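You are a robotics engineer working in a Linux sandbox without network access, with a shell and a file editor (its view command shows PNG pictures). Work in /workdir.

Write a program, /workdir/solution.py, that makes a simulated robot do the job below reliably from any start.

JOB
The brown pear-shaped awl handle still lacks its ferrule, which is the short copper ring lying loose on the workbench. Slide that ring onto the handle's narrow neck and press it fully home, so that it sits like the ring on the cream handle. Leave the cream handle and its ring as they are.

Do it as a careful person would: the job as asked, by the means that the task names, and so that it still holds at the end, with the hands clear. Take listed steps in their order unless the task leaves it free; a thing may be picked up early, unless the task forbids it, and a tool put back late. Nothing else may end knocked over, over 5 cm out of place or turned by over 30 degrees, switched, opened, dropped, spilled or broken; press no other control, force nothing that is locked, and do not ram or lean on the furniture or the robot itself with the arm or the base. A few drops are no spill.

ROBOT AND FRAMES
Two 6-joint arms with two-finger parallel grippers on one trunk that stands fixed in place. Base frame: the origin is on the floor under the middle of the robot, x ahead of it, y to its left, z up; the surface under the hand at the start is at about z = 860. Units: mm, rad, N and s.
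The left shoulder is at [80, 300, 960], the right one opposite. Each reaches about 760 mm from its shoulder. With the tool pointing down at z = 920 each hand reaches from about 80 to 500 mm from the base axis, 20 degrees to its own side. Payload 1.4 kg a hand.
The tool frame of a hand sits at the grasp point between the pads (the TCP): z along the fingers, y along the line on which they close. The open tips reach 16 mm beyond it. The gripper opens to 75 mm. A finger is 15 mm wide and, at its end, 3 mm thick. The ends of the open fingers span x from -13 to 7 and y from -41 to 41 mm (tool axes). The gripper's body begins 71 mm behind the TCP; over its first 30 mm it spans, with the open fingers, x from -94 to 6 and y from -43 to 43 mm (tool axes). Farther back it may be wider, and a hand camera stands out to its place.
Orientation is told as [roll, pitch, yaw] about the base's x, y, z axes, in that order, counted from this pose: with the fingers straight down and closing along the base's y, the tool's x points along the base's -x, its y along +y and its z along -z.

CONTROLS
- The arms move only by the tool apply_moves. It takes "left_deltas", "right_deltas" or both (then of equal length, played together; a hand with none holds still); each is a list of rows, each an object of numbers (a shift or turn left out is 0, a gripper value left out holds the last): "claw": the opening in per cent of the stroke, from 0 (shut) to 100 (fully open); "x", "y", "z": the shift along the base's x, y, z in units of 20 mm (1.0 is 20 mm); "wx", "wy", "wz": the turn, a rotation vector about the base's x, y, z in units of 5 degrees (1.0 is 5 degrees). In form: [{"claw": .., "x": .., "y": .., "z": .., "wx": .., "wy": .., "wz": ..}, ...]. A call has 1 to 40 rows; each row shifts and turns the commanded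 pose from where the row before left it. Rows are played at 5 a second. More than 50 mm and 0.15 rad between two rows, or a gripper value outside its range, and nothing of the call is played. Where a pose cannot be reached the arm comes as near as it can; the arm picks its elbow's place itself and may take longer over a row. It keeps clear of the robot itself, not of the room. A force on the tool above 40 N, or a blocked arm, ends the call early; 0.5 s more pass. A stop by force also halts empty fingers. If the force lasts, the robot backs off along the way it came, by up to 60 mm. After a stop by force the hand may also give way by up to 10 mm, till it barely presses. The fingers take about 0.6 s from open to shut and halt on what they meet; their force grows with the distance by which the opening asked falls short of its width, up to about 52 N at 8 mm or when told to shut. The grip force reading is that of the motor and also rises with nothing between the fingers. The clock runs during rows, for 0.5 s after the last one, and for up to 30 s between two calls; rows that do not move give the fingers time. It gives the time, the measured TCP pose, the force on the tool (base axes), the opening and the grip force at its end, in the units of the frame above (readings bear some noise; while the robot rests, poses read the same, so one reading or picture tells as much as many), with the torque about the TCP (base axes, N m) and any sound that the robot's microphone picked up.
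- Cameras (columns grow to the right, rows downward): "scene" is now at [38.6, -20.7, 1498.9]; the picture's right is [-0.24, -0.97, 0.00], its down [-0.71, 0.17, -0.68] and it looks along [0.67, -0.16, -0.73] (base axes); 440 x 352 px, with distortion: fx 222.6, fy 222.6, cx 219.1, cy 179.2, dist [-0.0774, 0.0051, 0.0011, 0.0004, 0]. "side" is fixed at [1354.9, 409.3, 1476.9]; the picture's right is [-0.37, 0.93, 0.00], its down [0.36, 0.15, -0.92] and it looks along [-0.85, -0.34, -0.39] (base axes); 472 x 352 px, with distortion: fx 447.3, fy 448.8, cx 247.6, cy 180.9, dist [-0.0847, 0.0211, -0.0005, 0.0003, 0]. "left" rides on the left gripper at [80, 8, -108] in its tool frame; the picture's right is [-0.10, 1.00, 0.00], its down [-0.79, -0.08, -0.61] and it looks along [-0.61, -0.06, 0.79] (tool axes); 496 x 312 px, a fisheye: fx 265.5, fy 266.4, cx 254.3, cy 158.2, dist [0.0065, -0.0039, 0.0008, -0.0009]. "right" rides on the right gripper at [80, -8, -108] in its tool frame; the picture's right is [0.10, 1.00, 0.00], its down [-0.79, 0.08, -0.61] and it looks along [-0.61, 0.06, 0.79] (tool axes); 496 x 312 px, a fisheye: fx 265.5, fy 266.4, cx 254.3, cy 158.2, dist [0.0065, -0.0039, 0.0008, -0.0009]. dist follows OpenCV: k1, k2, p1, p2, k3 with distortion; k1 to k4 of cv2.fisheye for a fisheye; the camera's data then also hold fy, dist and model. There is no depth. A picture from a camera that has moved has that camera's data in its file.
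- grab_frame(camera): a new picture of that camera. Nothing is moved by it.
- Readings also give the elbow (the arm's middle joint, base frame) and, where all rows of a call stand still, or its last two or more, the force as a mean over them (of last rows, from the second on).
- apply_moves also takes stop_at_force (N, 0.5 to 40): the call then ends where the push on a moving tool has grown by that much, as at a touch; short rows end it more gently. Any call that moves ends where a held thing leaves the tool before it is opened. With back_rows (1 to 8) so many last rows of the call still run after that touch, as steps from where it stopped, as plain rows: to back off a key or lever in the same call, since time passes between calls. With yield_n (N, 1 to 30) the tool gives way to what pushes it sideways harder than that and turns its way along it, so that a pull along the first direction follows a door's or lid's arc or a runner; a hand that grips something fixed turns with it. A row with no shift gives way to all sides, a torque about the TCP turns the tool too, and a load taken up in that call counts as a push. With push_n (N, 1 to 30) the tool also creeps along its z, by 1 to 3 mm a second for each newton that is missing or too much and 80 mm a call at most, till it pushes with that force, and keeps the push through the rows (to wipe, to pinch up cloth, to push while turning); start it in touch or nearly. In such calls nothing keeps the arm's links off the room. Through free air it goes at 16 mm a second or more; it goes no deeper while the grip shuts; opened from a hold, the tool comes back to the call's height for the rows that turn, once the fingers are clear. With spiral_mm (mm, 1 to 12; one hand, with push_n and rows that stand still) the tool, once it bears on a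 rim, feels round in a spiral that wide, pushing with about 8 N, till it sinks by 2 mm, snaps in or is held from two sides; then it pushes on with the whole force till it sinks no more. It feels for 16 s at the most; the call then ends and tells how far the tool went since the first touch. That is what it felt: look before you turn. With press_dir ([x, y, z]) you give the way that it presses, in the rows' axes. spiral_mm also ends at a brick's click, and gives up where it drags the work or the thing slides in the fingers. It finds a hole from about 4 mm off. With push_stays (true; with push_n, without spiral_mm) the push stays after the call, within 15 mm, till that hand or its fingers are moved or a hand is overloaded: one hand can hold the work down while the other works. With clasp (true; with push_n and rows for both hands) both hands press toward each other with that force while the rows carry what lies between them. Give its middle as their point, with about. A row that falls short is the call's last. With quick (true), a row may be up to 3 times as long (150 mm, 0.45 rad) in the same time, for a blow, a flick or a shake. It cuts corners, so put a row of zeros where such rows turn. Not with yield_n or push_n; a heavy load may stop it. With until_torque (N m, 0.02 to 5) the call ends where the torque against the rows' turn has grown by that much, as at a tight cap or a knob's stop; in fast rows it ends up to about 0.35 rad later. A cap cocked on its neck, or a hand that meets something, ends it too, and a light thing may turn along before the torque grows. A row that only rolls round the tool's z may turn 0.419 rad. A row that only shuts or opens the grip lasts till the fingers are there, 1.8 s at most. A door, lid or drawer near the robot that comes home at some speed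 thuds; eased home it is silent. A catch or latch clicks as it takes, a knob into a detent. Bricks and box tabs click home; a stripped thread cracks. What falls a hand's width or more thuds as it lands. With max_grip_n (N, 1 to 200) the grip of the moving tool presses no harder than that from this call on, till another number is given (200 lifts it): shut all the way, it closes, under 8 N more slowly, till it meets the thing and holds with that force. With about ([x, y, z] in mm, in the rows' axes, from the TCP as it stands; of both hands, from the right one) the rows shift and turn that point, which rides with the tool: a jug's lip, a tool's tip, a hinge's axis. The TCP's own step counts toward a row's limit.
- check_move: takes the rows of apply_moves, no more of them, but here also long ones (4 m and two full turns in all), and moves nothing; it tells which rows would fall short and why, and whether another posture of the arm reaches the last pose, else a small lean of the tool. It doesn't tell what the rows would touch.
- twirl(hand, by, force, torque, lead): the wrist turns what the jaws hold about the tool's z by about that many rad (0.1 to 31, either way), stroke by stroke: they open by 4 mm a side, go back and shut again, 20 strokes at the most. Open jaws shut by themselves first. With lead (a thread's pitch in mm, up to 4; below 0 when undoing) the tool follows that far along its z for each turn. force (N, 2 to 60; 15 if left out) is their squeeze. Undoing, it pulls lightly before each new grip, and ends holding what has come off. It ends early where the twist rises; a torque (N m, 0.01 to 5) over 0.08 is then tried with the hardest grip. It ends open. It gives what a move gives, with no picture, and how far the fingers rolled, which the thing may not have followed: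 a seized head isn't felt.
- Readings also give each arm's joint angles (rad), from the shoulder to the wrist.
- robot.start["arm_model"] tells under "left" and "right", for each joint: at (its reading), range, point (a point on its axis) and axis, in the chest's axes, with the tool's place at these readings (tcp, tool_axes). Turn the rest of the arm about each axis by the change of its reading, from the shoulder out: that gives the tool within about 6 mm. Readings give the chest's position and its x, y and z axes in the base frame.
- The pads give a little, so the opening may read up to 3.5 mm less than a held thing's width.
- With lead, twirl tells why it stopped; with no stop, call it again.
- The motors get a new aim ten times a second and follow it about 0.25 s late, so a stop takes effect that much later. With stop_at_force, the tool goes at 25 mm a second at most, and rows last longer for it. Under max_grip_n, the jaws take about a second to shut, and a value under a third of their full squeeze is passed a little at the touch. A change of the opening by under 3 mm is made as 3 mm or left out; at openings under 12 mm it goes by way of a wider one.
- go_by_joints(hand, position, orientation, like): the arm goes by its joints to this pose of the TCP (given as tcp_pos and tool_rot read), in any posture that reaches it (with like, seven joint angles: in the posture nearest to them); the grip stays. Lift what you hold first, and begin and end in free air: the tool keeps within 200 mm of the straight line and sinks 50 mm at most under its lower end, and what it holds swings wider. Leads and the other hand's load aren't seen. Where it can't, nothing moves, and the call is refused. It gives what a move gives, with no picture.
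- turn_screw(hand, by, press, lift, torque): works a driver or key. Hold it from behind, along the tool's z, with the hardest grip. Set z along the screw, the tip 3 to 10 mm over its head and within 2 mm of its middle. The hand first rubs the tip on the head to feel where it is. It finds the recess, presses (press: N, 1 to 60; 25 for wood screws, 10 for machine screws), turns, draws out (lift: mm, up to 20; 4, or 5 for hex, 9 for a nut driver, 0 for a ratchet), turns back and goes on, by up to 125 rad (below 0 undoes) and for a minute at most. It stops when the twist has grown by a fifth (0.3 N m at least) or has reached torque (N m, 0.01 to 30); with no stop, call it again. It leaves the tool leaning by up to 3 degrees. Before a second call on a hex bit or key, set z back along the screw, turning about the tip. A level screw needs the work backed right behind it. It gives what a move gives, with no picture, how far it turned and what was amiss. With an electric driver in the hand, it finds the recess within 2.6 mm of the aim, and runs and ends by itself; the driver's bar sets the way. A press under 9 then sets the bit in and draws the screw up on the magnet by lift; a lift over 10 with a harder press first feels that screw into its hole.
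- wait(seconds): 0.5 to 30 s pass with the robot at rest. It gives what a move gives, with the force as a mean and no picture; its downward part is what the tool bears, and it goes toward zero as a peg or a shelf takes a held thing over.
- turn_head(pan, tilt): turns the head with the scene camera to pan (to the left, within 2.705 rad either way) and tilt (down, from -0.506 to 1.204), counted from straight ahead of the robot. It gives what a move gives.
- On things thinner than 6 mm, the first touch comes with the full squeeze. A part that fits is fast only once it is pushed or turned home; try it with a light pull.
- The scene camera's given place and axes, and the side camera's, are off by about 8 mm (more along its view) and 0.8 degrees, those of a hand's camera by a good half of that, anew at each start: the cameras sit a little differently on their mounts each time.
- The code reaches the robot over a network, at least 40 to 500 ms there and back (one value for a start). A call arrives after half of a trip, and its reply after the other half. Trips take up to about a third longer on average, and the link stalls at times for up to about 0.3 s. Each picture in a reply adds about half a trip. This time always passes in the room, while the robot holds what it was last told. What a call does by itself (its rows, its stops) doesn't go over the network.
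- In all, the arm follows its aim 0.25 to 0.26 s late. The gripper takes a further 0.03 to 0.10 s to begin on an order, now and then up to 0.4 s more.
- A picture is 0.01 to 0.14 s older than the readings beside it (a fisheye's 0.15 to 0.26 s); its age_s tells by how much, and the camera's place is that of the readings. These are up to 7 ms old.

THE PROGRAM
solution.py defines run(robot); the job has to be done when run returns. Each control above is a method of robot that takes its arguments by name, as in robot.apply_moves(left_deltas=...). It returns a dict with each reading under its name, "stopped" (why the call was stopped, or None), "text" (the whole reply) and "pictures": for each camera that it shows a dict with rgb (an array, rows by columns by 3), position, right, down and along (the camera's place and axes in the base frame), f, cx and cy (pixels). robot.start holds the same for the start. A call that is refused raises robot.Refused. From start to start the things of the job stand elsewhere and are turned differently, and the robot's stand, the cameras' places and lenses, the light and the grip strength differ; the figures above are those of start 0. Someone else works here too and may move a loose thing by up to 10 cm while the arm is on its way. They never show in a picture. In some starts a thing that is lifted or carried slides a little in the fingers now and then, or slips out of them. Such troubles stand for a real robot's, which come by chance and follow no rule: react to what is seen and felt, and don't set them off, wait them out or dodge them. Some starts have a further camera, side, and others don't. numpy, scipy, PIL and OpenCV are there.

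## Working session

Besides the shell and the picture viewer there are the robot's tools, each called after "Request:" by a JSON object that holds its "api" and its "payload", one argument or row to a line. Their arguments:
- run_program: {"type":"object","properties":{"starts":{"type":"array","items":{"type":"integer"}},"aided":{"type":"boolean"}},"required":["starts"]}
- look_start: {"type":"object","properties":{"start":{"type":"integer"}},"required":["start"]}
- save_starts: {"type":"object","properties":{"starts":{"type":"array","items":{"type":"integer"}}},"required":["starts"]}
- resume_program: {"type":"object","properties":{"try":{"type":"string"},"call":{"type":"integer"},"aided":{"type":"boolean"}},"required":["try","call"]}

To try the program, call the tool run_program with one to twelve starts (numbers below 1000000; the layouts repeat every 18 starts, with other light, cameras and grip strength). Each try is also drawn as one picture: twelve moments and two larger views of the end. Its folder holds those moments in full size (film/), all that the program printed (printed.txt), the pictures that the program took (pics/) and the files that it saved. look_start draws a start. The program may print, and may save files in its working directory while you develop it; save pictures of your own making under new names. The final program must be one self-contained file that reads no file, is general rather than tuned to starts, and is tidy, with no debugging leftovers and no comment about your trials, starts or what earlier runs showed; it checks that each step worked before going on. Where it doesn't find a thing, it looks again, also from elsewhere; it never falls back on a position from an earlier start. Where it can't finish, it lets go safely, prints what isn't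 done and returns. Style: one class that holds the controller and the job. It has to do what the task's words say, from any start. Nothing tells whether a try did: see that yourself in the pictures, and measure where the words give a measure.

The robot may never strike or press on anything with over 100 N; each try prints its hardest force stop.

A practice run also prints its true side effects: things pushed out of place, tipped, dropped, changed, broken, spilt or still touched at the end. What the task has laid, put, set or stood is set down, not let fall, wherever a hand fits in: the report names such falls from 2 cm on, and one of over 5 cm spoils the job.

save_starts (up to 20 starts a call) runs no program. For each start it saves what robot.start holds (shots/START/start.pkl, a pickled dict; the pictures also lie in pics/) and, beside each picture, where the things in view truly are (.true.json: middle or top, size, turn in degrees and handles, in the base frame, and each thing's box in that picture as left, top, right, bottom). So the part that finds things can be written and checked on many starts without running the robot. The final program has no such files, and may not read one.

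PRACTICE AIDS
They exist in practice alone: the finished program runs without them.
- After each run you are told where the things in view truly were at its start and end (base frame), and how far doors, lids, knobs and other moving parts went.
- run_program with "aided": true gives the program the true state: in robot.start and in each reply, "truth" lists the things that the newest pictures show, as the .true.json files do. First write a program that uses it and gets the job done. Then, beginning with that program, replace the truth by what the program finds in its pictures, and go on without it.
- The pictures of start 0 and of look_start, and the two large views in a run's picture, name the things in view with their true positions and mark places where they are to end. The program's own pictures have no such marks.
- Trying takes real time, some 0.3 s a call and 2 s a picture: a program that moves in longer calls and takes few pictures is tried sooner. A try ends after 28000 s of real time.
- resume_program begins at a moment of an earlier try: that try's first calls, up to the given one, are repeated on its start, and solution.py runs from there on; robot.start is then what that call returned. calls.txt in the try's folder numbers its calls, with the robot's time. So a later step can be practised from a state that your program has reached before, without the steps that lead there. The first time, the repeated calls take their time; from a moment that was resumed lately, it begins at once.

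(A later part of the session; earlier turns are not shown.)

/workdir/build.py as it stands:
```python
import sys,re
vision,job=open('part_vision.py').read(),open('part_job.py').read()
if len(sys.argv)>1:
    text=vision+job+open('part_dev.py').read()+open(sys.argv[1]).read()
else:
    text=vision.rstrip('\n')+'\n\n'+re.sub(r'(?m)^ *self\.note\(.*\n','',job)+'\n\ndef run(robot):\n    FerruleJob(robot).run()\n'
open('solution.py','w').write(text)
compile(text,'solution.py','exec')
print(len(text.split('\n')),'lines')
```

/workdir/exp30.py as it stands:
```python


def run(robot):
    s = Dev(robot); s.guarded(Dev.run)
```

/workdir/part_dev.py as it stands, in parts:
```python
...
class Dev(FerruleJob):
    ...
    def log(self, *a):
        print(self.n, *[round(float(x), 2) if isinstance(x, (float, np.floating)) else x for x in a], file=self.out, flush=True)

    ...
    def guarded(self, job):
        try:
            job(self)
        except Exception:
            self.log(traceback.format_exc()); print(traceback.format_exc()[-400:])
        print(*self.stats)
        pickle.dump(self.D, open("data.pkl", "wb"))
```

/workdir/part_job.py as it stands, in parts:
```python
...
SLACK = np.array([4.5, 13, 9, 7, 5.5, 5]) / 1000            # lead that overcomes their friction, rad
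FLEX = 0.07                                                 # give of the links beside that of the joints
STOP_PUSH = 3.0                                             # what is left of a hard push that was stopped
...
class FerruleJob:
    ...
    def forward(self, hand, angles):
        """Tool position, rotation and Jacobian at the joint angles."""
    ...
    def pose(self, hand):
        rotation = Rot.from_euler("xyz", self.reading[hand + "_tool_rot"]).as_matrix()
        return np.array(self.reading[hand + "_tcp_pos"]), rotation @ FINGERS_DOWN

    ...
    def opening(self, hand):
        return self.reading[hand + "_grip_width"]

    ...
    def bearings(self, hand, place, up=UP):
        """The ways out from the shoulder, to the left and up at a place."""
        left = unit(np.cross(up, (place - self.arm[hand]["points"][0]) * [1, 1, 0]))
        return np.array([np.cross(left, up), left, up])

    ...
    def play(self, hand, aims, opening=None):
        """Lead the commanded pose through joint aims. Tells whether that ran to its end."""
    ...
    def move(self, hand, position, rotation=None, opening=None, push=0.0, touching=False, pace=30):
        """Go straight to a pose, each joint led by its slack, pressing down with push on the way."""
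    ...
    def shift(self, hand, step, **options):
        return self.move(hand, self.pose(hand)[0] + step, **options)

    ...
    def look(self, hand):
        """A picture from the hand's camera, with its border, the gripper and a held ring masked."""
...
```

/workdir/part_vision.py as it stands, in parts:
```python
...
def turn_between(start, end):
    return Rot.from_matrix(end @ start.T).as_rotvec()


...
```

View /workdir/runs/033_start205/film.png

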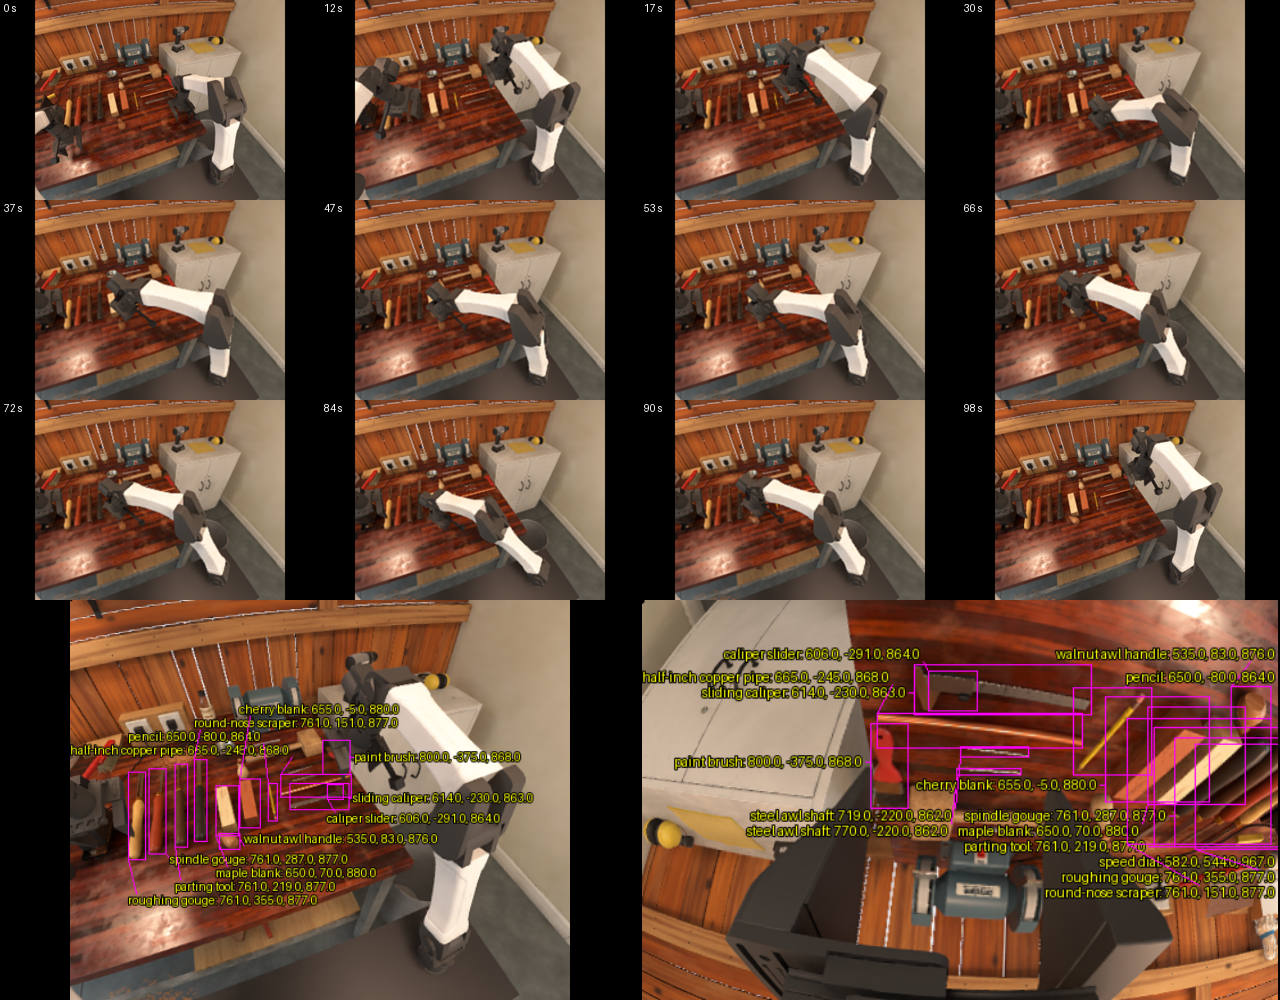

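```bash
cd /workdir && cut -c1-230 runs/033_start205/calls.txt | tail -32; ls runs/033_start205/pics | grep png | tr '\n' ' '
```

```text
31 47.2 s apply_moves
32 47.5 s grab_frame
33 49.6 s apply_moves
34 51.7 s apply_moves
35 52.9 s apply_moves
36 54.5 s apply_moves
37 57.2 s apply_moves
38 57.5 s grab_frame
39 59.4 s apply_moves
40 60.8 s apply_moves
41 62.5 s apply_moves
42 64.2 s apply_moves
43 65.5 s apply_moves
44 67.3 s apply_moves
45 67.5 s grab_frame
46 69.6 s apply_moves
47 69.9 s grab_frame
48 71.9 s apply_moves
49 72.2 s grab_frame
50 74.1 s apply_moves
51 75.7 s apply_moves
52 77.5 s apply_moves
53 79.2 s apply_moves
54 81.4 s apply_moves
55 83.5 s apply_moves
56 85.5 s apply_moves
57 87.3 s apply_moves
58 90.1 s apply_moves
59 91.7 s apply_moves
60 91.9 s grab_frame
61 94.0 s apply_moves
62 97.5 s apply_moves
000_left.png 000_right.png 000_scene.png 000_side.png 003_right.png 007_left.png 009_left.png 013_right.png 016_right.png 019_right.png 021_right.png 023_right.png 030_right.png 032_right.png 035_right.png 037_right.png 040_right.png 047_right.png 056_right.png 058_right.png 061_right.png 075_right.png 
```

```bash
cd /workdir && python3 - <<'E'
import cv2, numpy as np
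fs=['047','056','058','061','075']
ims=[cv2.imread(f'runs/033_start205/pics/{f}_right.png') for f in fs]
ims.append(ims[0]*0)
cv2.imwrite('v205.png',np.vstack([np.hstack(ims[:2]),np.hstack(ims[2:4]),np.hstack(ims[4:6])]))
E
cp solution.py final_v1.py; python3 build.py exp30.py
```

```text
1296 lines
```

View /workdir/v205.png

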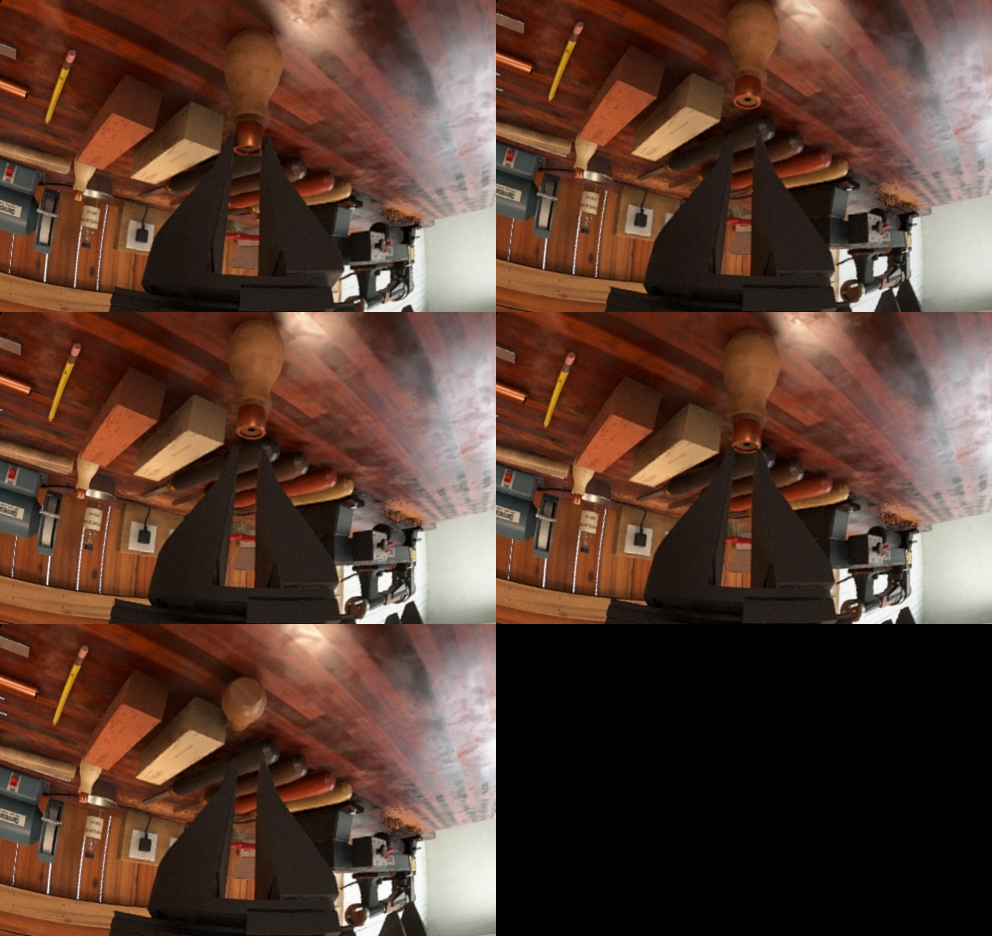

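Request:
{"api": "run_program", "payload": {
  "starts": [205],
  "aided": true
}}

```text
start 205: the program ran to its end; ended at 95 s after 59 calls; force stops 1, the hardest at 40 N; side effects: none; picture: runs/034_start205/film.png
truly, at the start (base frame, mm): walnut awl handle middle [470.0, 42.0, 900.0], turned 167.0 degrees; caliper slider middle [606.0, -291.0, 864.0], slid to -0.0 (shut 0.0, open 120.0); sliding caliper middle [614.0, -230.0, 863.0], turned 90.0 degrees; copper ferrule middle [430.0, -50.0, 867.0], turned -90.0 degrees; half-inch copper pipe middle [665.0, -245.0, 868.0], turned -89.0 degrees; speed dial middle [582.0, 544.0, 967.0], turned to 0.0 degrees (shut 0.0, open 270.0); spindle gouge middle [761.0, 287.0, 877.0], turned -1.0 degrees; pencil middle [650.0, -80.0, 864.0], turned -5.0 degrees; steel awl shaft middle [719.0, -220.0, 862.0], turned 0.0 degrees; maple blank middle [650.0, 70.0, 880.0], turned 2.0 degrees; lathe switch middle [587.0, 592.0, 965.0], turned to -16.0 degrees (shut -16.0, open 16.0); parting tool middle [761.0, 219.0, 877.0], turned 1.0 degrees; roughing gouge middle [761.0, 355.0, 877.0], turned 2.0 degrees; steel awl shaft middle [770.0, -220.0, 862.0], turned -175.0 degrees; cherry blank middle [655.0, -5.0, 880.0], turned -3.0 degrees; round-nose scraper middle [761.0, 151.0, 877.0], turned -2.0 degrees
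truly, at the end (base frame, mm): walnut awl handle middle [468.0, 40.0, 900.0], turned 163.0 degrees; caliper slider middle [606.0, -291.0, 864.0], slid to -0.0 (shut 0.0, open 120.0); sliding caliper middle [614.0, -230.0, 863.0], turned 90.0 degrees; copper ferrule middle [468.0, 40.0, 934.0], turned -65.0 degrees; half-inch copper pipe middle [665.0, -245.0, 868.0], turned -89.0 degrees; speed dial middle [582.0, 544.0, 967.0], turned to 0.0 degrees (shut 0.0, open 270.0); spindle gouge middle [761.0, 287.0, 877.0], turned -1.0 degrees; steel awl shaft middle [719.0, -220.0, 862.0], turned 0.0 degrees; maple blank middle [650.0, 70.0, 880.0], turned 2.0 degrees; pencil middle [650.0, -80.0, 864.0], turned -5.0 degrees; parting tool middle [761.0, 219.0, 877.0], turned 1.0 degrees; roughing gouge middle [761.0, 355.0, 877.0], turned 2.0 degrees; steel awl shaft middle [770.0, -220.0, 862.0], turned -175.0 degrees; cherry blank middle [655.0, -5.0, 880.0], turned -3.0 degrees; round-nose scraper middle [761.0, 151.0, 877.0], turned -2.0 degrees; paint brush middle [800.0, -375.0, 868.0], turned 0.0 degrees
truly, parts that move: caliper slider slides from 0 (shut) to 120 (open) mm: -0 at the start, -0 to -0 on the way, -0 at the end; speed dial turns from 0 (shut) to 270 (open) degrees: 0 at the start, 0 to 0 on the way, 0 at the end; lathe switch turns from -16 (shut) to 16 (open) degrees: -16 at the start, -16 to -16 on the way, -16 at the end
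The ring is pressed home.
8/4:-10 STOP(press_home@54) r-1.0
```

```bash
cd /workdir && awk '/== put_ring_on/{f=1} f' runs/034_start205/log.txt | cut -c1-260; cat runs/034_start205/calls.txt | tail -14
```

```text
23 == put_ring_on
24    mv right [-76.   -0.1  94.7] err [ 0.  -0.6  2.5] [-0.  -0.1  0.1] r 359 z 995 w 15.3
25    mv right [99.5 49.3  9.2] err [-0.6  0.6 -0.6] [0.  0.2 0.2] r 461 z 1007 w 15.3
26 held [ 4.8  1.  20.9] 33.51 0.94
26 handle [463.2  37.1 860.7] [1.7 0.4] 0.24 true [470.  42. 900.] 0
27    mv right [ 26.7  -0.7 -17.5] err [-0.3 -0.9  1.2] [-0.1 -0.1 -0.2] r 488 z 988 w 15.3
28 held [ 4.6  1.1 20.8] 33.44 0.95
28 handle [465.2  35.6 861.5] [1.5 0.6] 0.26 true [470.  42. 900.] 0
29    mv right [ 23.6  -1.  -15.1] err [-2.8  0.3 -0.9] [-0.1  0.3 -0.1] r 511 z 975 w 15.3
30 held [ 4.6  0.9 20.8] 33.58 0.92
30 handle [466.1  34.6 862.6] [1.5 0.5] 0.25 true [470.  42. 900.] 0
31    mv right [ 2.1 -1.8 -1.3] err [ 0.5  1.2 -0.2] [0.1 0.3 0.1] r 510 z 972 w 15.3
32 held [ 5.3  0.9 20.9] 35.61 0.95
32 handle [466.8  34.4 861.3] [1.4 0.5] 0.25 true [470.  42. 900.] 0
32 righting [-0.4  0.6  1.1]
33    mv right [ 5.1 -1.6 -8. ] err [1.  0.1 0.2] [-0.1 -0.1  0. ] r 516 z 964 w 15.3
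34 held [ 5.1  0.8 20.8] 35.39 0.94
34 handle [466.7  34.  860.9] [1.5 0.5] 0.24 true [470.  42. 900.] 0
34 at [-3.3  0.4  5.5] true [-4.2 -0.4  6. ] [470.  42. 900.] 0 8
35    mv right [-1.5  0.1 -7.7] err [1.9 0.5 1.6] [ 0.1 -0.3  0.1] r 515 z 957 w 15.3
36    mv right [ 6.6 -0.5 -0.8] err [ 0.5  0.7 -1.2] [-0.2 -0.   0.1] r 524 z 957 w 15.3
36 dragged [ 4.6  1.  -2.4] true [-4.2 -0.4  6. ] [470.  42. 900.] 0 8
37 eased [ 4.6  2.  -1.7] true [-4.2 -0.4  6. ] [470.  42. 900.] 0 8
38 pushed [ 4.5  1.8 -3.7] true [-4.2 -0.4  6. ] [470.  42. 900.] 0 8
39    mv right [-0.6 -1.3  2.6] err [-2.3 -0.2 -6.3] [0.  1.1 0.1] r 523 z 957 w 15.3
40 held [ 4.3  1.  20.8] 31.67 0.94
40 handle [464.7  32.6 862.6] [2.7 1.4] 0.23 true [468.  40. 900.] 1
40 righted [ -2.2   0.2 -10.5] 8 4 true [  0.8  -0.6 -11. ] [468.  40. 900.] 1 6
43    mv right [-19.   -0.6  35.2] err [ 2.2 -0.2  0.9]  r 503 z 989 w 32.3
43 == end put_ring_on None t 65.4
43 == press_home
44    mv right [6.  0.2 9. ] err [1.7 0.7 4.9] [-0.  -0.9 -0.2] r 511 z 998 w 32.3
46    mv right [ 12.6  -1.1 -28.5] err [ 1.4 -0.4  1.9] [ 0.  -0.3 -0. ] r 526 z 978 w 11.2
47 handle [465.8  34.3 859.7] [1.6 0.4] 0.24 true [468.  40. 900.] 0
47 over [ 3.4 -0.7 23.9] true [  0.   0. -13.] [468.  40. 900.] 0 0
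48    mv right [ -3.7   0.9 -13.8] err [-1.5  1.4 -2. ] [-0.   0.2 -0.1] r 524 z 967 w 11.2
49 handle [463.9  34.7 861.4] [1.5 0.5] 0.2 true [468.  40. 900.] 0
49 over [-0.1 -0.5  6.2] true [  0.   0. -13.] [468.  40. 900.] 0 0
50    mv right [-0.1  0.1 -7.7] err [-0.3 -0.4  0.4]  r 523 z 957 w 11.2
51 press 3 [-1.2  0.2 -2. ]
52 press 8 [-2.3  0.1 -3.9]
53 press 13 [-4.1  1.1 -5.5]
54 STOP stopped in row 7 (right hand): the force on the tool passed its limit at 40 N (the readings are from after the stop); the commanded pose is now the measured one [] {}
55    mv right [ 55.8  -1.7 102.6] err [ 8.3 -0.9  9.4] [ 0.  -2.5 -0.3] r 523 z 979 w 11.2
56    mv right [-8.   1.7 -8.3] err [-2.4  0.3 -6.1] [-0.   1.1  0.2] r 523 z 980 w 11.2
57 handle [462.3  33.5 864.1] [1.8 0.8] 0.21 true [468.  40. 900.] 0
57 recess -0.99 true [  0.   0. -13.] [468.  40. 900.] 0 0
57 == end press_home None t 88.6
57 trouble None
57 == return_handle
57 == lay_ring_down
57 == end lay_ring_down None t 88.6
58    mv right [-6.1 -0.  15.3] err [ 1.9 -0.1 -2.2]  r 515 z 990 w 11.2
59    mv right [-196.  -238.8   92.2] err [0.6 0.3 1. ] [-0.1 -0.1 -0. ] r 400 z 1080 w 74.6
59 == end return_handle None t 94.7
46 70.6 s apply_moves
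47 70.8 s grab_frame
48 72.7 s apply_moves
49 73.0 s grab_frame
50 75.2 s apply_moves
51 76.8 s apply_moves
52 78.5 s apply_moves
53 80.3 s apply_moves
54 82.6 s apply_moves
55 86.9 s apply_moves
56 88.6 s apply_moves
57 88.8 s grab_frame
58 91.1 s apply_moves
59 94.7 s apply_moves
```

```bash
cd /workdir && for d in runs/03[012]_*; do echo "$d: $(grep -h "^[0-9]* press \|STOP" $d/log.txt | sed -e 's/^[0-9]* press //' | cut -c1-60 | tr -s ' ' | tr '\n' ' ' | cut -c1-250) | $(grep -h '^[0-9]* over' $d/log.txt | tail -1 | cut -d' ' -f2- | tr -s ' ' | cut -c1-24) $(awk '/== press_home/{f=1} f&&/ handle /{l=$0} /press 3/{print l; exit}' $d/log.txt | tr -s ' ' | sed -e 's/true.*//' | cut -d']' -f2-)"; done
```

```text
runs/030_start100: 3 [-1.7 0.6 -2. ] 8 [-2. 1.2 -3.3] 13 [-3. 1. -4.9] 82 STOP None ['heard: snap'] {'heard': 'snap'} 26 [ -6.8 1.7 -16.3] 13 [-3.2 1.7 -6.2] 5 [-1.4 0.8 -3.5] 0 [ 0.2 0.3 -1.7]  | over [0.4 0.1 1.7] true   [ 0.8 -2.4] 0.21 
runs/030_start101: 3 [-2.2 -0. -1.5] 8 [-3. -0.3 -2.9] 13 [-2.7 -0.8 -4.5] 78 STOP None ['heard: snap'] {'heard': 'snap'} 26 [ -7.6 -0.3 -14.6] 13 [-4. 0.3 -5.2] 5 [-1.9 0.4 -3.2] 0 [ 1.2 0.4 -1.7]  | over [0.7 0.1 3.7] true   [1.5 1.4] 0.29 
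runs/030_start102: 3 [-0.6 0.6 -1.3] 8 [-1.4 0.3 -2.8] 13 [-2.3 0.6 -3.9] 221 STOP None ['heard: snap'] {'heard': 'snap'} 26 [ -5.7 0.6 -13.5] 13 [-1.7 0.4 -4.9] 5 [-0.9 0.8 -2.9] 0 [-0.2 0.1 -1.8] 3 [-2.4 0.2 -3. ] 8 [-2.6 0.2 -4.1] 13 [-3.5 -0.5 -5.3] 32 [ -8.2 -0.3  | over [-0.2 -0.3 6. ] tru  [ 0.6 -1.4] 0.2 
runs/030_start103: 3 [-0.7 0.2 -1.6] 8 [-1.4 -0. -3.2] 13 [-2.3 0.1 -4.9] 495 STOP None ['heard: snap'] {'heard': 'snap'} 26 [ -6.1 1.6 -15.8] 13 [-2.4 0.7 -5.9] 5 [-0.5 0.4 -3.5] 0 [-0.2 -0.1 -1.5]  | over [-0. -0.6 5. ] true  [-0.5 -0.1] 0.3 
runs/030_start104: 3 [-0.5 -0.1 -1.9] 8 [-1.7 0.6 -3.9] 13 [-2.6 0.6 -5.9] 88 STOP None ['heard: snap'] {'heard': 'snap'} 26 [ -6. 2.2 -17.3] 13 [-2.9 0.1 -6.9] 5 [-1.3 -0. -3.6] 0 [-0.2 -0.1 -2.1]  | over [0.6 0.6 1.2] true   [-3.7 1.5] 0.32 
runs/030_start105: 3 [-1.1 0.1 -2.3] 8 [-1.7 0.4 -3.8] 13 [-4. 2.9 -6. ] 96 STOP None ['heard: snap'] {'heard': 'snap'} 26 [ -7. 2.1 -17. ] 13 [-3.6 0.9 -7. ] 5 [-1.8 -0. -3.9] 0 [-0.3 -0.5 -2. ]  | over [ 1.3 -0.5 6.5] tru  [-3.1 -1.8] 0.31 
runs/030_start106: 3 [-0.9 1.7 -1.1] 8 [-1.4 1.4 -3. ] 13 [-3.4 1.9 -5.1] 84 STOP None ['heard: snap'] {'heard': 'snap'} 26 [ -6.4 2.6 -16. ] 13 [-3.1 1.8 -5.9] 5 [-1.2 1. -3. ] 0 [ 0.8 0.4 -0.9]  | over [-0.5 0.6 1.7] true  [ 1.4 -2.2] 0.28 
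runs/030_start107: 3 [-0.4 0.2 -1.3] 8 [-0.9 -0.3 -3. ] 13 [-2.2 0. -4.7] 132 STOP None ['heard: snap'] {'heard': 'snap'} 26 [ -6.3 1.2 -15.4] 13 [-3.4 -0. -5.6] 5 [-0.6 0.2 -3.2] 0 [ 0.1 -0.1 -1.6]  | over [1.2 0.4 3.6] true   [0.2 2.6] 0.25 
runs/030_start108: 3 [-3. 0.3 -1.2] 8 [-4.5 -0.3 -2.8] 13 [-4.7 -0.2 -4.4] 102 STOP None ['heard: snap'] {'heard': 'snap'} 26 [ -9.1 0. -15.1] 13 [-4.8 -0.2 -5.3] 5 [-3.5 0.1 -3.2] 0 [ 2. 0.2 -0.5]  | over [-1.8 0.1 6.4] true  [0.9 2. ] 0.19 
runs/030_start109: 3 [-0.8 -0.2 -2.2] 8 [-1.6 0.3 -4.2] 13 [-2.3 0.4 -6.3] 82 STOP None ['heard: snap'] {'heard': 'snap'} 26 [ -6.8 2. -18.6] 13 [-2.8 0.7 -7.4] 5 [-1.5 -0.1 -4.1] 0 [ 0.6 -1.3 -1.8]  | over [ 1. -0.4 6.9] true  [-4.6 -1.1] 0.28 
runs/030_start110: 3 [-0.5 -0.3 -1.2] 8 [-0.4 -0.1 -2.7] 13 [-1.8 -0.1 -4.2] 80 STOP None ['heard: snap'] {'heard': 'snap'} 26 [ -5.4 -0.7 -14.4] 13 [-2.4 0.3 -5.2] 5 [-0.1 0.5 -2.9] 0 [ 1.3 0.1 -1.5]  | over [0.2 0.2 2.5] true   [2. 0.7] 0.39 
runs/030_start111: 3 [-0.6 0.4 -2.1] 8 [-1.6 0.9 -3.2] 13 [-3.3 1.2 -5. ] 110 STOP stopped in row 7 (right hand): the arm was blocked   | over [-0.3 0.6 4.2] true  [ 3.6 -0.7] 0.21 
runs/031_start112: 3 [-1.6 -0.3 -1.1] 8 [-1.9 -0.6 -1.6] 13 [-2.8 -1.1 -2.8] 88 STOP None ['heard: snap'] {'heard': 'snap'} 26 [ -6. -1.4 -11.2] 13 [-2.2 -0.3 -3.6] 5 [-1.1 -0.2 -2.5] 0 [-0.2 -0.4 -1.5]  | over [ 0.1 -0.2 4.3] tru  [4. 2.6] 0.24 
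runs/031_start113: 3 [-1.8 0.2 -1.7] 8 [-2.9 0.9 -3.7] 13 [-3.5 0.9 -5.5] 111 STOP None ['heard: snap'] {'heard': 'snap'} 26 [ -8.4 3.2 -17.6] 13 [-3.5 0.8 -6.5] 5 [-2. 0.7 -3.7] 0 [ 0.4 0.6 -1.5]  | over [ 0.3 -0.1 3.8] tru  [-4.4 -0.5] 0.36 
runs/031_start114: 3 [-0.2 -0. -1.7] 8 [-1.8 -0.2 -3.5] 13 [-2.8 -0.9 -5.2] 119 STOP None ['heard: snap'] {'heard': 'snap'} 26 [ -6.2 0.5 -16.4] 13 [-2.8 0.2 -6. ] 5 [-0.8 -0.8 -3.3] 0 [ 0.1 -0.5 -1.9]  | over [-0.1 -0.7 4.5] tru  [ 0.3 -1.5] 0.3 
runs/031_start115: 3 [-0.6 0.8 -1.1] 8 [-1.4 1. -2.5] 13 [-1.9 0.6 -4.5] 56 STOP stopped in row 7 (right hand): the arm was blocked;   | over [0.1 0.7 1.9] true   [1.6 1. ] 0.24 
runs/031_start116: 49 STOP None ['heard: thud'] {'heard': 'thud'} 3 [-0.1 -0.8 -1.6] 8 [-1.1 0.1 -3.3] 13 [-2. -0.1 -5.2] 124 STOP None ['heard: snap'] {'heard': 'snap'} 26 [ -5.3 0.6 -15.4] 13 [-2.7 -0.2 -5.8] 5 [-0.5 0.4 -3.4] 0 [-0.3 -0.7 -2. ]  | over [ 2.2 -0.2 2. ] tru  [2.1 0.8] 0.22 
runs/031_start117:  |  
runs/032_start117: 3 [-0.3 -0.1 -1.1] 8 [-1.2 -0.3 -2.1] 13 [-2.3 -0.1 -3.4] 96 STOP None ['heard: snap'] {'heard': 'snap'} 26 [ -6.3 -0.7 -13.1] 13 [-2.6 -0.3 -4.1] 5 [-0.9 0.7 -2.5] 0 [ 1.6 0.2 -0.9]  | over [-0.1 0.1 4.2] true  [4.3 1.8] 0.31 
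runs/032_start126: 3 [-1.1 -0.8 -1.3] 8 [-1.5 -0.4 -3. ] 13 [-2.8 -0.5 -4.7] 104 STOP None ['heard: snap'] {'heard': 'snap'} 26 [ -6.4 -0.7 -15.5] 13 [-2.5 -0.3 -5.4] 5 [-1. 0. -3.2] 0 [-1. -0.4 -1.9]  | over [ 0.3 -0.6 6.8] tru  [-0.9 1.9] 0.2 
```

```bash
cd /workdir && cat > exp35.py <<'E'


class Slow(Dev):
    def press(self, miss, up, force):
        hand = self.fitter
        self.shift(hand, [-miss[0], 0, -miss[2] - 1.5] @ self.bearings(hand, self.pose(hand)[0], up), touching=True, pace=4)
        start, rotation = self.pose(hand)
        angles = self.angles(hand)
        jacobian, load = self.forward(hand, angles)[2], self.load(hand, angles, up)
        aim, now = angles + SLACK * np.tanh(load / 0.001), 0
        B = self.bearings(hand, start, up)
        self.look(hand)
        self.log("tilt", np.degrees(np.arccos(-rotation[:, 2] @ up)), "up", np.degrees(self.bearings(hand, start) @ up), "load", B @ jacobian[:3] @ load * 10, np.degrees(B @ jacobian[3:] @ load * 10))
        for then in (3, 8, 13, 16, 18, 20, 22, 24, 26, 13, 5, 0):
            drift = (start + FLEX * now * jacobian[:3] @ load - self.pose(hand)[0]) * [1, 1, 0]
            drift *= max(0, 1 - 2.0 / (np.linalg.norm(drift) + 1e-6))
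            change = (1 + FLEX) * (then - now) * load + 0.7 * np.linalg.solve(jacobian, np.r_[drift, 0, 0, 0])
            parts = 3 + abs(then - now) // 4
            if not self.play(hand, [aim + change * (k + 1) / parts for k in range(parts)]):
                self.aim[hand] = self.aim[hand] + STOP_PUSH * load
                break
            aim, now = aim + change, then
            self.look(hand)
            self.log("press", now, B @ (self.pose(hand)[0] - start), np.degrees(B @ turn_between(rotation, self.pose(hand)[1])), "w", self.opening(hand), self.reading[hand + "_finger_force"], "F", B @ self.reading[hand + "_wrist_force"], "drift", B @ drift, self.T)
        self.move(hand, start + 22 * up, rotation, pace=8)


def run(robot):
    s = Slow(robot); s.guarded(Dev.run)
E
python3 build.py exp35.py
```

```text
1321 lines
```

Request:
{"api": "run_program", "payload": {
  "starts": [205],
  "aided": true
}}

```text
start 205: the program ran to its end; ended at 189 s after 152 calls; force stops 0; side effects: none; picture: runs/035_start205/film.png
truly, at the start (base frame, mm): walnut awl handle middle [470.0, 42.0, 900.0], turned 167.0 degrees; caliper slider middle [606.0, -291.0, 864.0], slid to -0.0 (shut 0.0, open 120.0); sliding caliper middle [614.0, -230.0, 863.0], turned 90.0 degrees; copper ferrule middle [430.0, -50.0, 867.0], turned -90.0 degrees; half-inch copper pipe middle [665.0, -245.0, 868.0], turned -89.0 degrees; speed dial middle [582.0, 544.0, 967.0], turned to 0.0 degrees (shut 0.0, open 270.0); spindle gouge middle [761.0, 287.0, 877.0], turned -1.0 degrees; pencil middle [650.0, -80.0, 864.0], turned -5.0 degrees; steel awl shaft middle [719.0, -220.0, 862.0], turned 0.0 degrees; maple blank middle [650.0, 70.0, 880.0], turned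 2.0 degrees; lathe switch middle [587.0, 592.0, 965.0], turned to -16.0 degrees (shut -16.0, open 16.0); parting tool middle [761.0, 219.0, 877.0], turned 1.0 degrees; roughing gouge middle [761.0, 355.0, 877.0], turned 2.0 degrees; steel awl shaft middle [770.0, -220.0, 862.0], turned -175.0 degrees; cherry blank middle [655.0, -5.0, 880.0], turned -3.0 degrees; round-nose scraper middle [761.0, 151.0, 877.0], turned -2.0 degrees
truly, at the end (base frame, mm): walnut awl handle middle [470.0, 42.0, 900.0], turned 163.0 degrees; caliper slider middle [606.0, -291.0, 864.0], slid to -0.0 (shut 0.0, open 120.0); sliding caliper middle [614.0, -230.0, 863.0], turned 90.0 degrees; copper ferrule middle [469.0, 42.0, 934.0], turned -79.0 degrees; half-inch copper pipe middle [665.0, -245.0, 868.0], turned -89.0 degrees; speed dial middle [582.0, 544.0, 967.0], turned to 0.0 degrees (shut 0.0, open 270.0); spindle gouge middle [761.0, 287.0, 877.0], turned -1.0 degrees; steel awl shaft middle [719.0, -220.0, 862.0], turned 0.0 degrees; maple blank middle [650.0, 70.0, 880.0], turned 2.0 degrees; pencil middle [650.0, -80.0, 864.0], turned -5.0 degrees; parting tool middle [761.0, 219.0, 877.0], turned 1.0 degrees; roughing gouge middle [761.0, 355.0, 877.0], turned 2.0 degrees; steel awl shaft middle [770.0, -220.0, 862.0], turned -175.0 degrees; cherry blank middle [655.0, -5.0, 880.0], turned -3.0 degrees; round-nose scraper middle [761.0, 151.0, 877.0], turned -2.0 degrees; paint brush middle [800.0, -375.0, 868.0], turned 0.0 degrees
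truly, parts that move: caliper slider slides from 0 (shut) to 120 (open) mm: -0 at the start, -0 to -0 on the way, -0 at the end; speed dial turns from 0 (shut) to 270 (open) degrees: 0 at the start, 0 to 0 on the way, 0 at the end; lathe switch turns from -16 (shut) to 16 (open) degrees: -16 at the start, -16 to -16 on the way, -16 at the end
The ring is pressed home.
8/4:-10 r1.3 r1.7 r-1.5
```

```bash
cd /workdir && awk '/== press_home/{f=1} f' runs/035_start205/log.txt | sed -e "s/array//g; s/'//g" | tr -s ' ' | cut -c1-220
```

```text
45 == press_home
46 mv right [ 5. 0.4 10.7] err [-0.6 1. -2. ] [-0. 0.3 -0.1] r 510 z 998 w 32.1
48 mv right [ 15.9 -1.2 -18.3] err [-1.4 0.2 -0.4] [0.2 0.3 0.1] r 526 z 978 w 11.1
49 handle [465.1 33.4 863.9] [1.5 0.3] 0.22 true [468. 41. 900.] 0
49 over [ 1.3 1.6 17.4] true [ 0. 0. -13.] [468. 41. 900.] 0 0
50 mv right [-1.6 -1.4 -7.4] err [-0.9 0.1 -0.7] [-0.1 0.1 0. ] r 523 z 971 w 11.1
51 handle [466.8 34.4 861. ] [1. 0.2] 0.21 true [468. 41. 900.] 0
51 over [-2.3 0.1 12.1] true [ 0. 0. -13.] [468. 41. 900.] 0 0
52 mv right [ 2.1 0. -8.2] err [ 0.1 1. -1. ] [ 0.1 -0.1 0.1] r 524 z 962 w 11.1
53 handle [466. 34.4 860.8] [1.2 0.2] 0.22 true [468. 41. 900.] 0
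53 over [0.6 0.7 3.1] true [ 0. 0. -13.] [468. 41. 900.] 0 0
54 mv right [-0.7 0.1 -4.6] err [1. 0.7 0.7] r 523 z 956 w 11.1
55 tilt 32.43 up [ 1.1 -1.2 57.3] load [-28.9 -0.2 -54.9] [ 0.1 11.3 -0.1]
57 press 3 [-0.3 0.8 -1.7] [-0. 0.2 0.2] w 11.2 0.0 F [ 0.8 -0.8 3.5] drift [0. 0. 0.] {handle: ([468., 41., 900.]), htilt: 0, ring: ([469., 41., 934.]), rtilt: 0}
59 press 8 [-1.3 1.7 -3.4] [-0.1 0.7 0.3] w 11.2 0.1 F [-8.1 -0.3 6. ] drift [0. 0. 0.] {handle: ([468., 41., 900.]), htilt: 0, ring: ([468., 41., 934.]), rtilt: 2}
61 press 13 [-2.9 1. -5.3] [-0.2 1.2 0.2] w 11.1 0.1 F [ 2.2 0.4 15.6] drift [0. 0. 0.] {handle: ([469., 41., 900.]), htilt: 0, ring: ([468., 41., 934.]), rtilt: 5}
63 press 16 [-3.6 0.7 -6.2] [-0.2 1.4 0.2] w 11.1 0.1 F [-0.9 1.1 18.6] drift [0. 0. 0.] {handle: ([469., 41., 900.]), htilt: 0, ring: ([468., 41., 934.]), rtilt: 5}
65 press 18 [-4.4 1. -7.6] [-0.3 1.7 0.2] w 11.1 0.0 F [-0.7 0.4 18.8] drift [0. 0. 0.] {handle: ([469., 41., 900.]), htilt: 0, ring: ([468., 41., 934.]), rtilt: 5}
67 press 20 [-5.2 0.4 -9.2] [-0.2 2.1 0.3] w 11.1 0.1 F [-1.6 0.2 20.9] drift [0. 0. 0.] {handle: ([469., 41., 900.]), htilt: 0, ring: ([469., 41., 934.]), rtilt: 6}
69 press 22 [-5.9 0.4 -9.7] [-0.3 2.1 0.2] w 11.1 0.1 F [ 0.4 1. 22.8] drift [0. 0. 0.] {handle: ([469., 41., 900.]), htilt: 0, ring: ([468., 41., 934.]), rtilt: 6}
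71 press 24 [ -6.2 1.1 -14.8] [-0.4 2.7 0.3] w 11.1 0.1 F [ 0.3 0.3 22.8] drift [0. 0. 0.] {handle: ([469., 41., 900.]), htilt: 1, ring: ([468., 40., 934.]), rtilt: 6}
73 press 26 [ -6.9 1.2 -15.6] [-0.4 2.9 0.4] w 11.1 0.0 F [ 1.2 0.7 27. ] drift [0. 0. 0.] {handle: ([468., 41., 900.]), htilt: 1, ring: ([468., 40., 934.]), rtilt: 6}
75 press 13 [-2.8 -0.2 -5.7] [-0.1 1.1 0.2] w 11.1 0.0 F [-1.5 0.7 14.5] drift [ 0.1 -0.1 0. ] {handle: ([469., 41., 900.]), htilt: 0, ring: ([469., 41., 934.]), rtilt: 5}
77 press 5 [ 0. -0. -2.1] [0. 0.7 0.2] w 11.1 0.0 F [-6. 0.3 3.9] drift [0. 0. 0.] {handle: ([469., 41., 900.]), htilt: 0, ring: ([469., 41., 934.]), rtilt: 1}
79 press 0 [ 2.8 0.9 -0.4] [ 0.1 -0.3 0.2] w 11.1 0.1 F [-0.7 -0.6 2.8] drift [0. 0. 0.] {handle: ([470., 42., 900.]), htilt: 2, ring: ([471., 43., 935.]), rtilt: 1}
80 mv right [-2.4 -1.4 22.4] err [ 1.9 -1. -0.8] [ 0.1 -0.3 0. ] r 525 z 979 w 11.1
81 mv right [-2.9 -0.4 1.6] err [1.4 1. 0.6] [ 0.1 -0.1 0.1] r 524 z 980 w 11.1
82 handle [467. 36.1 859.8] [1.2 0.1] 0.23 true [469. 41. 900.] 0
82 recess 1.25 true [ 0. 0. -13.] [469. 41. 900.] 0 0
83 mv right [ 0.4 -0.4 -3.6] err [-0.4 0.3 -1. ] [0.1 0. 0.1] r 526 z 977 w 11.1
84 handle [467. 35.7 860. ] [1.3 0. ] 0.22 true [469. 41. 900.] 0
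84 over [-0. 0.8 18.8] true [ 0. 0. -13.] [469. 41. 900.] 0 0
85 mv right [-0.2 -0.5 -8.9] err [-0.5 0.5 -1.7] [0.1 0.4 0. ] r 525 z 967 w 11.1
86 handle [466.7 35.5 861.5] [1.1 0. ] 0.22 true [469. 41. 900.] 0
86 over [0. 0.2 6.7] true [ 0. 0. -13.] [469. 41. 900.] 0 0
87 mv right [-0.2 0.2 -8.2] err [0.4 0.6 0.4] r 524 z 957 w 11.1
88 tilt 31.85 up [ 1.1 -1.2 57.3] load [-28.3 -0.2 -54.4] [ 0.1 11.2 -0.1]
90 press 3 [-1.2 0.8 -1.8] [-0.1 0.4 0.2] w 11.2 0.2 F [-4.8 -0.5 2.5] drift [0. 0. 0.] {handle: ([469., 41., 900.]), htilt: 0, ring: ([469., 41., 934.]), rtilt: 1}
92 press 8 [-1.1 0.4 -3.3] [-0.1 0.6 0.2] w 11.2 0.3 F [ 2.4 0.8 11. ] drift [0. 0. 0.] {handle: ([469., 42., 900.]), htilt: 0, ring: ([469., 41., 934.]), rtilt: 1}
94 press 13 [-3.8 0.9 -5.7] [-0.1 1.4 0.3] w 11.2 0.2 F [-4. 0.3 12.7] drift [0. 0. 0.] {handle: ([469., 41., 900.]), htilt: 0, ring: ([469., 41., 934.]), rtilt: 6}
96 press 16 [-4.5 0.6 -6.3] [-0.2 1.7 0.2] w 11.2 0.0 F [-1.5 -0.2 15.2] drift [0. 0. 0.] {handle: ([469., 41., 900.]), htilt: 1, ring: ([469., 41., 934.]), rtilt: 6}
98 press 18 [-4.6 0.6 -6.9] [-0.2 1.7 0.3] w 11.2 0.1 F [-2.3 0.5 17.2] drift [0. 0. 0.] {handle: ([469., 41., 900.]), htilt: 0, ring: ([469., 41., 934.]), rtilt: 6}
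100 press 20 [-5.7 0.9 -9.4] [-0.3 2.2 0.4] w 11.2 0.0 F [-2.8 1. 18.8] drift [0. 0. 0.] {handle: ([469., 41., 900.]), htilt: 1, ring: ([469., 41., 934.]), rtilt: 6}
102 press 22 [ -6.1 -0.2 -10. ] [-0.3 2.2 0.3] w 11.2 0.0 F [ 1.8 0.7 23.6] drift [0. 0. 0.] {handle: ([469., 41., 900.]), htilt: 1, ring: ([469., 41., 934.]), rtilt: 6}
104 press 24 [ -6.7 -0.1 -12.9] [-0.3 2.6 0.3] w 11.2 0.1 F [ 0.6 0.7 24.4] drift [0. 0. 0.] {handle: ([469., 41., 900.]), htilt: 1, ring: ([469., 41., 934.]), rtilt: 6}
106 press 26 [ -7.1 -0. -15.7] [-0.4 3. 0.3] w 11.2 0.1 F [ 0.1 1.3 25.3] drift [ 0.1 -0. 0. ] {handle: ([469., 41., 900.]), htilt: 1, ring: ([468., 40., 934.]), rtilt: 6}
108 press 13 [-3.1 0.5 -6. ] [-0.1 1.5 0.3] w 11.2 0.0 F [-1.7 0.8 13.2] drift [ 0.1 -0. 0. ] {handle: ([469., 41., 900.]), htilt: 0, ring: ([469., 41., 934.]), rtilt: 6}
110 press 5 [-0.9 0.5 -2.5] [-0. 0.5 0.3] w 11.2 0.1 F [-4.5 0.5 4.6] drift [0. 0. 0.] {handle: ([469., 42., 900.]), htilt: 0, ring: ([469., 42., 934.]), rtilt: 2}
112 press 0 [ 0.8 0.3 -0.9] [0.1 0. 0.2] w 11.2 0.0 F [ 0.4 -0.4 2.3] drift [0. 0. 0.] {handle: ([469., 42., 900.]), htilt: 0, ring: ([470., 42., 934.]), rtilt: 0}
113 mv right [-0.3 -0.7 22.9] err [-0.1 0.2 0.2] [-0. -0.2 0.1] r 525 z 979 w 11.1
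114 mv right [-0.3 -1. 0.8] err [0.2 0.1 0.1] [ 0. -0. 0.1] r 525 z 980 w 11.1
115 handle [467.5 36.2 860. ] [1.3 0.2] 0.23 true [469. 42. 900.] 0
115 recess 1.74 true [ 0.8 -0.6 -13. ] [469. 42. 900.] 0 0
116 mv right [ 1.2 -0.1 -3.6] err [-0.3 0.4 1.9] [ 0.1 -0.1 0.1] r 526 z 977 w 11.1
117 handle [466.9 36.1 859.9] [1.2 0.2] 0.21 true [469. 42. 900.] 0
117 over [ 0.2 0.1 22. ] true [ 0.8 -0.6 -13. ] [469. 42. 900.] 0 0
118 mv right [ -0.4 0.2 -12. ] err [-1. 0.9 0.8] [0. 0.3 0.2] r 525 z 967 w 11.1
119 handle [466. 36.7 861.4] [1.2 0.3] 0.22 true [469. 42. 900.] 0
119 over [-0.7 -0.4 9.3] true [ 0.8 -0.6 -13. ] [469. 42. 900.] 0 0
120 mv right [ 0.6 0.5 -5.3] err [-0.2 0.3 0.3] [0.1 0. 0.1] r 525 z 962 w 11.1
121 handle [465.6 36.9 861.6] [1.1 0.3] 0.23 true [469. 42. 900.] 0
121 over [ 0.1 -0.1 4.1] true [ 0.8 -0.6 -13. ] [469. 42. 900.] 0 0
122 mv right [-0.2 0.1 -5.6] err [ 0.9 -0.3 1.1] r 525 z 957 w 11.1
123 tilt 32.02 up [ 1.1 -1.2 57.3] load [-28.3 -0.2 -54.6] [ 0.1 11.2 -0.1]
125 press 3 [-1.7 -0.4 -2.3] [-0.1 0.6 0.3] w 11.2 0.0 F [-3.7 -0.8 2.7] drift [0. 0. 0.] {handle: ([469., 42., 900.]), htilt: 0, ring: ([469., 42., 935.]), rtilt: 5}
127 press 8 [-2.6 0.6 -3.7] [-0.1 1. 0.4] w 11.2 0.2 F [ 2.7 -0.1 9.6] drift [0. 0. 0.] {handle: ([469., 42., 900.]), htilt: 0, ring: ([469., 41., 935.]), rtilt: 5}
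129 press 13 [-3.4 0.5 -5.7] [-0.2 1.3 0.4] w 11.2 0.4 F [ 1.7 1.5 15.8] drift [0. 0. 0.] {handle: ([469., 42., 900.]), htilt: 0, ring: ([469., 41., 934.]), rtilt: 6}
131 press 16 [-4.8 0. -7. ] [-0.2 1.7 0.3] w 11.2 0.3 F [-0.2 0.4 17.3] drift [0. 0. 0.] {handle: ([469., 42., 900.]), htilt: 0, ring: ([469., 41., 934.]), rtilt: 6}
133 press 18 [-5. -0.4 -7.8] [-0.3 1.8 0.3] w 11.2 0.2 F [-1.1 0.1 18.4] drift [0. 0. 0.] {handle: ([469., 42., 900.]), htilt: 0, ring: ([469., 41., 934.]), rtilt: 6}
135 press 20 [-6.2 0.4 -9.9] [-0.4 2.4 0.4] w 11.2 0.1 F [-3.2 0.6 19.8] drift [0. 0. 0.] {handle: ([469., 42., 900.]), htilt: 1, ring: ([469., 41., 934.]), rtilt: 6}
137 press 22 [ -6.6 -0.8 -10.5] [-0.3 2.6 0.2] w 11.2 0.2 F [ 0.5 0.8 22.7] drift [ 0.3 -0.1 0. ] {handle: ([469., 42., 900.]), htilt: 1, ring: ([469., 41., 934.]), rtilt: 6}
139 press 24 [ -7. -0.1 -15. ] [-0.4 2.9 0.4] w 11.2 0.4 F [ 0.9 0.1 23.6] drift [0.4 0.1 0. ] {handle: ([469., 42., 900.]), htilt: 1, ring: ([469., 41., 934.]), rtilt: 6}
141 press 26 [ -7.6 -0.5 -16.3] [-0.4 3.3 0.3] w 11.2 0.0 F [ 0.4 1. 25.4] drift [ 0.3 -0. 0. ] {handle: ([469., 41., 900.]), htilt: 1, ring: ([469., 41., 934.]), rtilt: 6}
143 press 13 [-3.6 0.1 -6.5] [-0.2 1.8 0.3] w 11.2 0.4 F [-3.8 -0.7 12. ] drift [0.6 0.1 0. ] {handle: ([469., 42., 900.]), htilt: 0, ring: ([469., 41., 934.]), rtilt: 6}
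145 press 5 [-0.1 -0.3 -3.1] [-0.2 0.8 0.3] w 11.2 0.1 F [-2.5 0.5 4.4] drift [0. 0. 0.] {handle: ([470., 42., 900.]), htilt: 0, ring: ([470., 42., 934.]), rtilt: 1}
147 press 0 [ 1.3 -0.3 -1.3] [-0.1 0.3 0.3] w 11.2 0.3 F [1.3 0.3 2.4] drift [0. 0. 0.] {handle: ([470., 42., 900.]), htilt: 1, ring: ([471., 43., 935.]), rtilt: 1}
148 mv right [-0.9 -0.1 23.3] err [-1.4 -0.2 -2.5] [-0.1 0.3 0.2] r 526 z 980 w 11.1
149 mv right [0.4 0.6 2.9] err [0.5 0.2 4.3] [ 0.1 -0.3 0.4] r 525 z 980 w 11.1
150 handle [465. 37.1 863.8] [1.5 0.3] 0.24 true [470. 42. 900.] 0
150 recess -1.46 true [ -0.8 0.6 -13. ] [470. 42. 900.] 0 0
150 == end press_home None t 182.5
150 trouble None
150 == return_handle
150 == lay_ring_down
150 == end lay_ring_down None t 182.5
151 mv right [-1.9 0. 4.8] err [ 0.3 -0.5 0.1] r 524 z 990 w 11.1
152 mv right [-203.5 -238.8 89.9] err [-0.3 0.1 -3.2] [-0. 0.4 0.4] r 400 z 1080 w 74.6
152 == end return_handle None t 188.5
```

```bash
cd /workdir && cat vd.py; python3 - <<'E'
import pickle, cv2, numpy as np
D=pickle.load(open('runs/035_start205/data.pkl','rb'))
ims=[]
for n in (53,55,61,73,82,88,106,150):
    d=[d for d in D if d['n']==n][0]
    im=d['pic']['rgb'][70:170,200:300,::-1]
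    im=cv2.resize(np.clip((im/255.)**0.6*255,0,255).astype(np.uint8),None,fx=3.6,fy=3.6,interpolation=cv2.INTER_CUBIC)
    cv2.putText(im,str(n),(5,20),0,0.7,(255,255,255),2); ims.append(im)
cv2.imwrite('v205.png',np.vstack([np.hstack(ims[:4]),np.hstack(ims[4:])]))
E
```

```text
"""vd.py out.png half zoom run:n[:what] ... : crops round the fitted/true thing"""
import sys,pickle,cv2
from t_hfit import prep
from part_vision import *
from PIL import Image
out,half,zoom=sys.argv[1],int(sys.argv[2]),float(sys.argv[3]);tiles=[];cache={}
for a in sys.argv[4:]:
    run,n=a.split(':')[:2]
    if run not in cache: cache[run]=pickle.load(open(f'runs/{run}/data.pkl','rb'))
    d=[d for d in cache[run] if d['n']==int(n)][0];p=prep(d)
    img=p['rgb'].copy()
    if half==0: t=cv2.resize(img,None,fx=zoom,fy=zoom,interpolation=cv2.INTER_CUBIC)
    else:
        f=d.get('fits',[None])[0]
        c=project(p,f[1]+f[2]*(7 if f[0]=='ring' else 40)) if f else project(p,d['T'][a.split(':')[2]])
        c=np.round(c).astype(int);big=cv2.copyMakeBorder(img,200,200,200,200,0)
        t=cv2.resize(big[200+c[1]-half:200+c[1]+half,200+c[0]-half:200+c[0]+half],None,fx=zoom,fy=zoom,interpolation=cv2.INTER_CUBIC)
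        if f and f[0]=='ring' and not a.endswith('!'):
            ang=np.arange(24)[:,None]*np.pi/12;u,v=axes_seen(p,f[1],f[2])[2:]
            for z in (0,RING_H):
                for q in project(p,f[1]+z*f[2]+RING_R*(np.cos(ang)*u+np.sin(ang)*v)): cv2.circle(t,tuple(np.round((q-c+half+.5)*zoom-.5).astype(int)),1,(0,255,0),-1)
    cv2.putText(t,a[-14:],(3,12),0,.4,(255,255,0));tiles.append(t)
w=max(1,1500//tiles[0].shape[1])
while len(tiles)%w and len(tiles)>w: tiles.append(0*tiles[0])
Image.fromarray(np.vstack([np.hstack(tiles[i:i+w]) for i in range(0,len(tiles),w)])).save(out)
```

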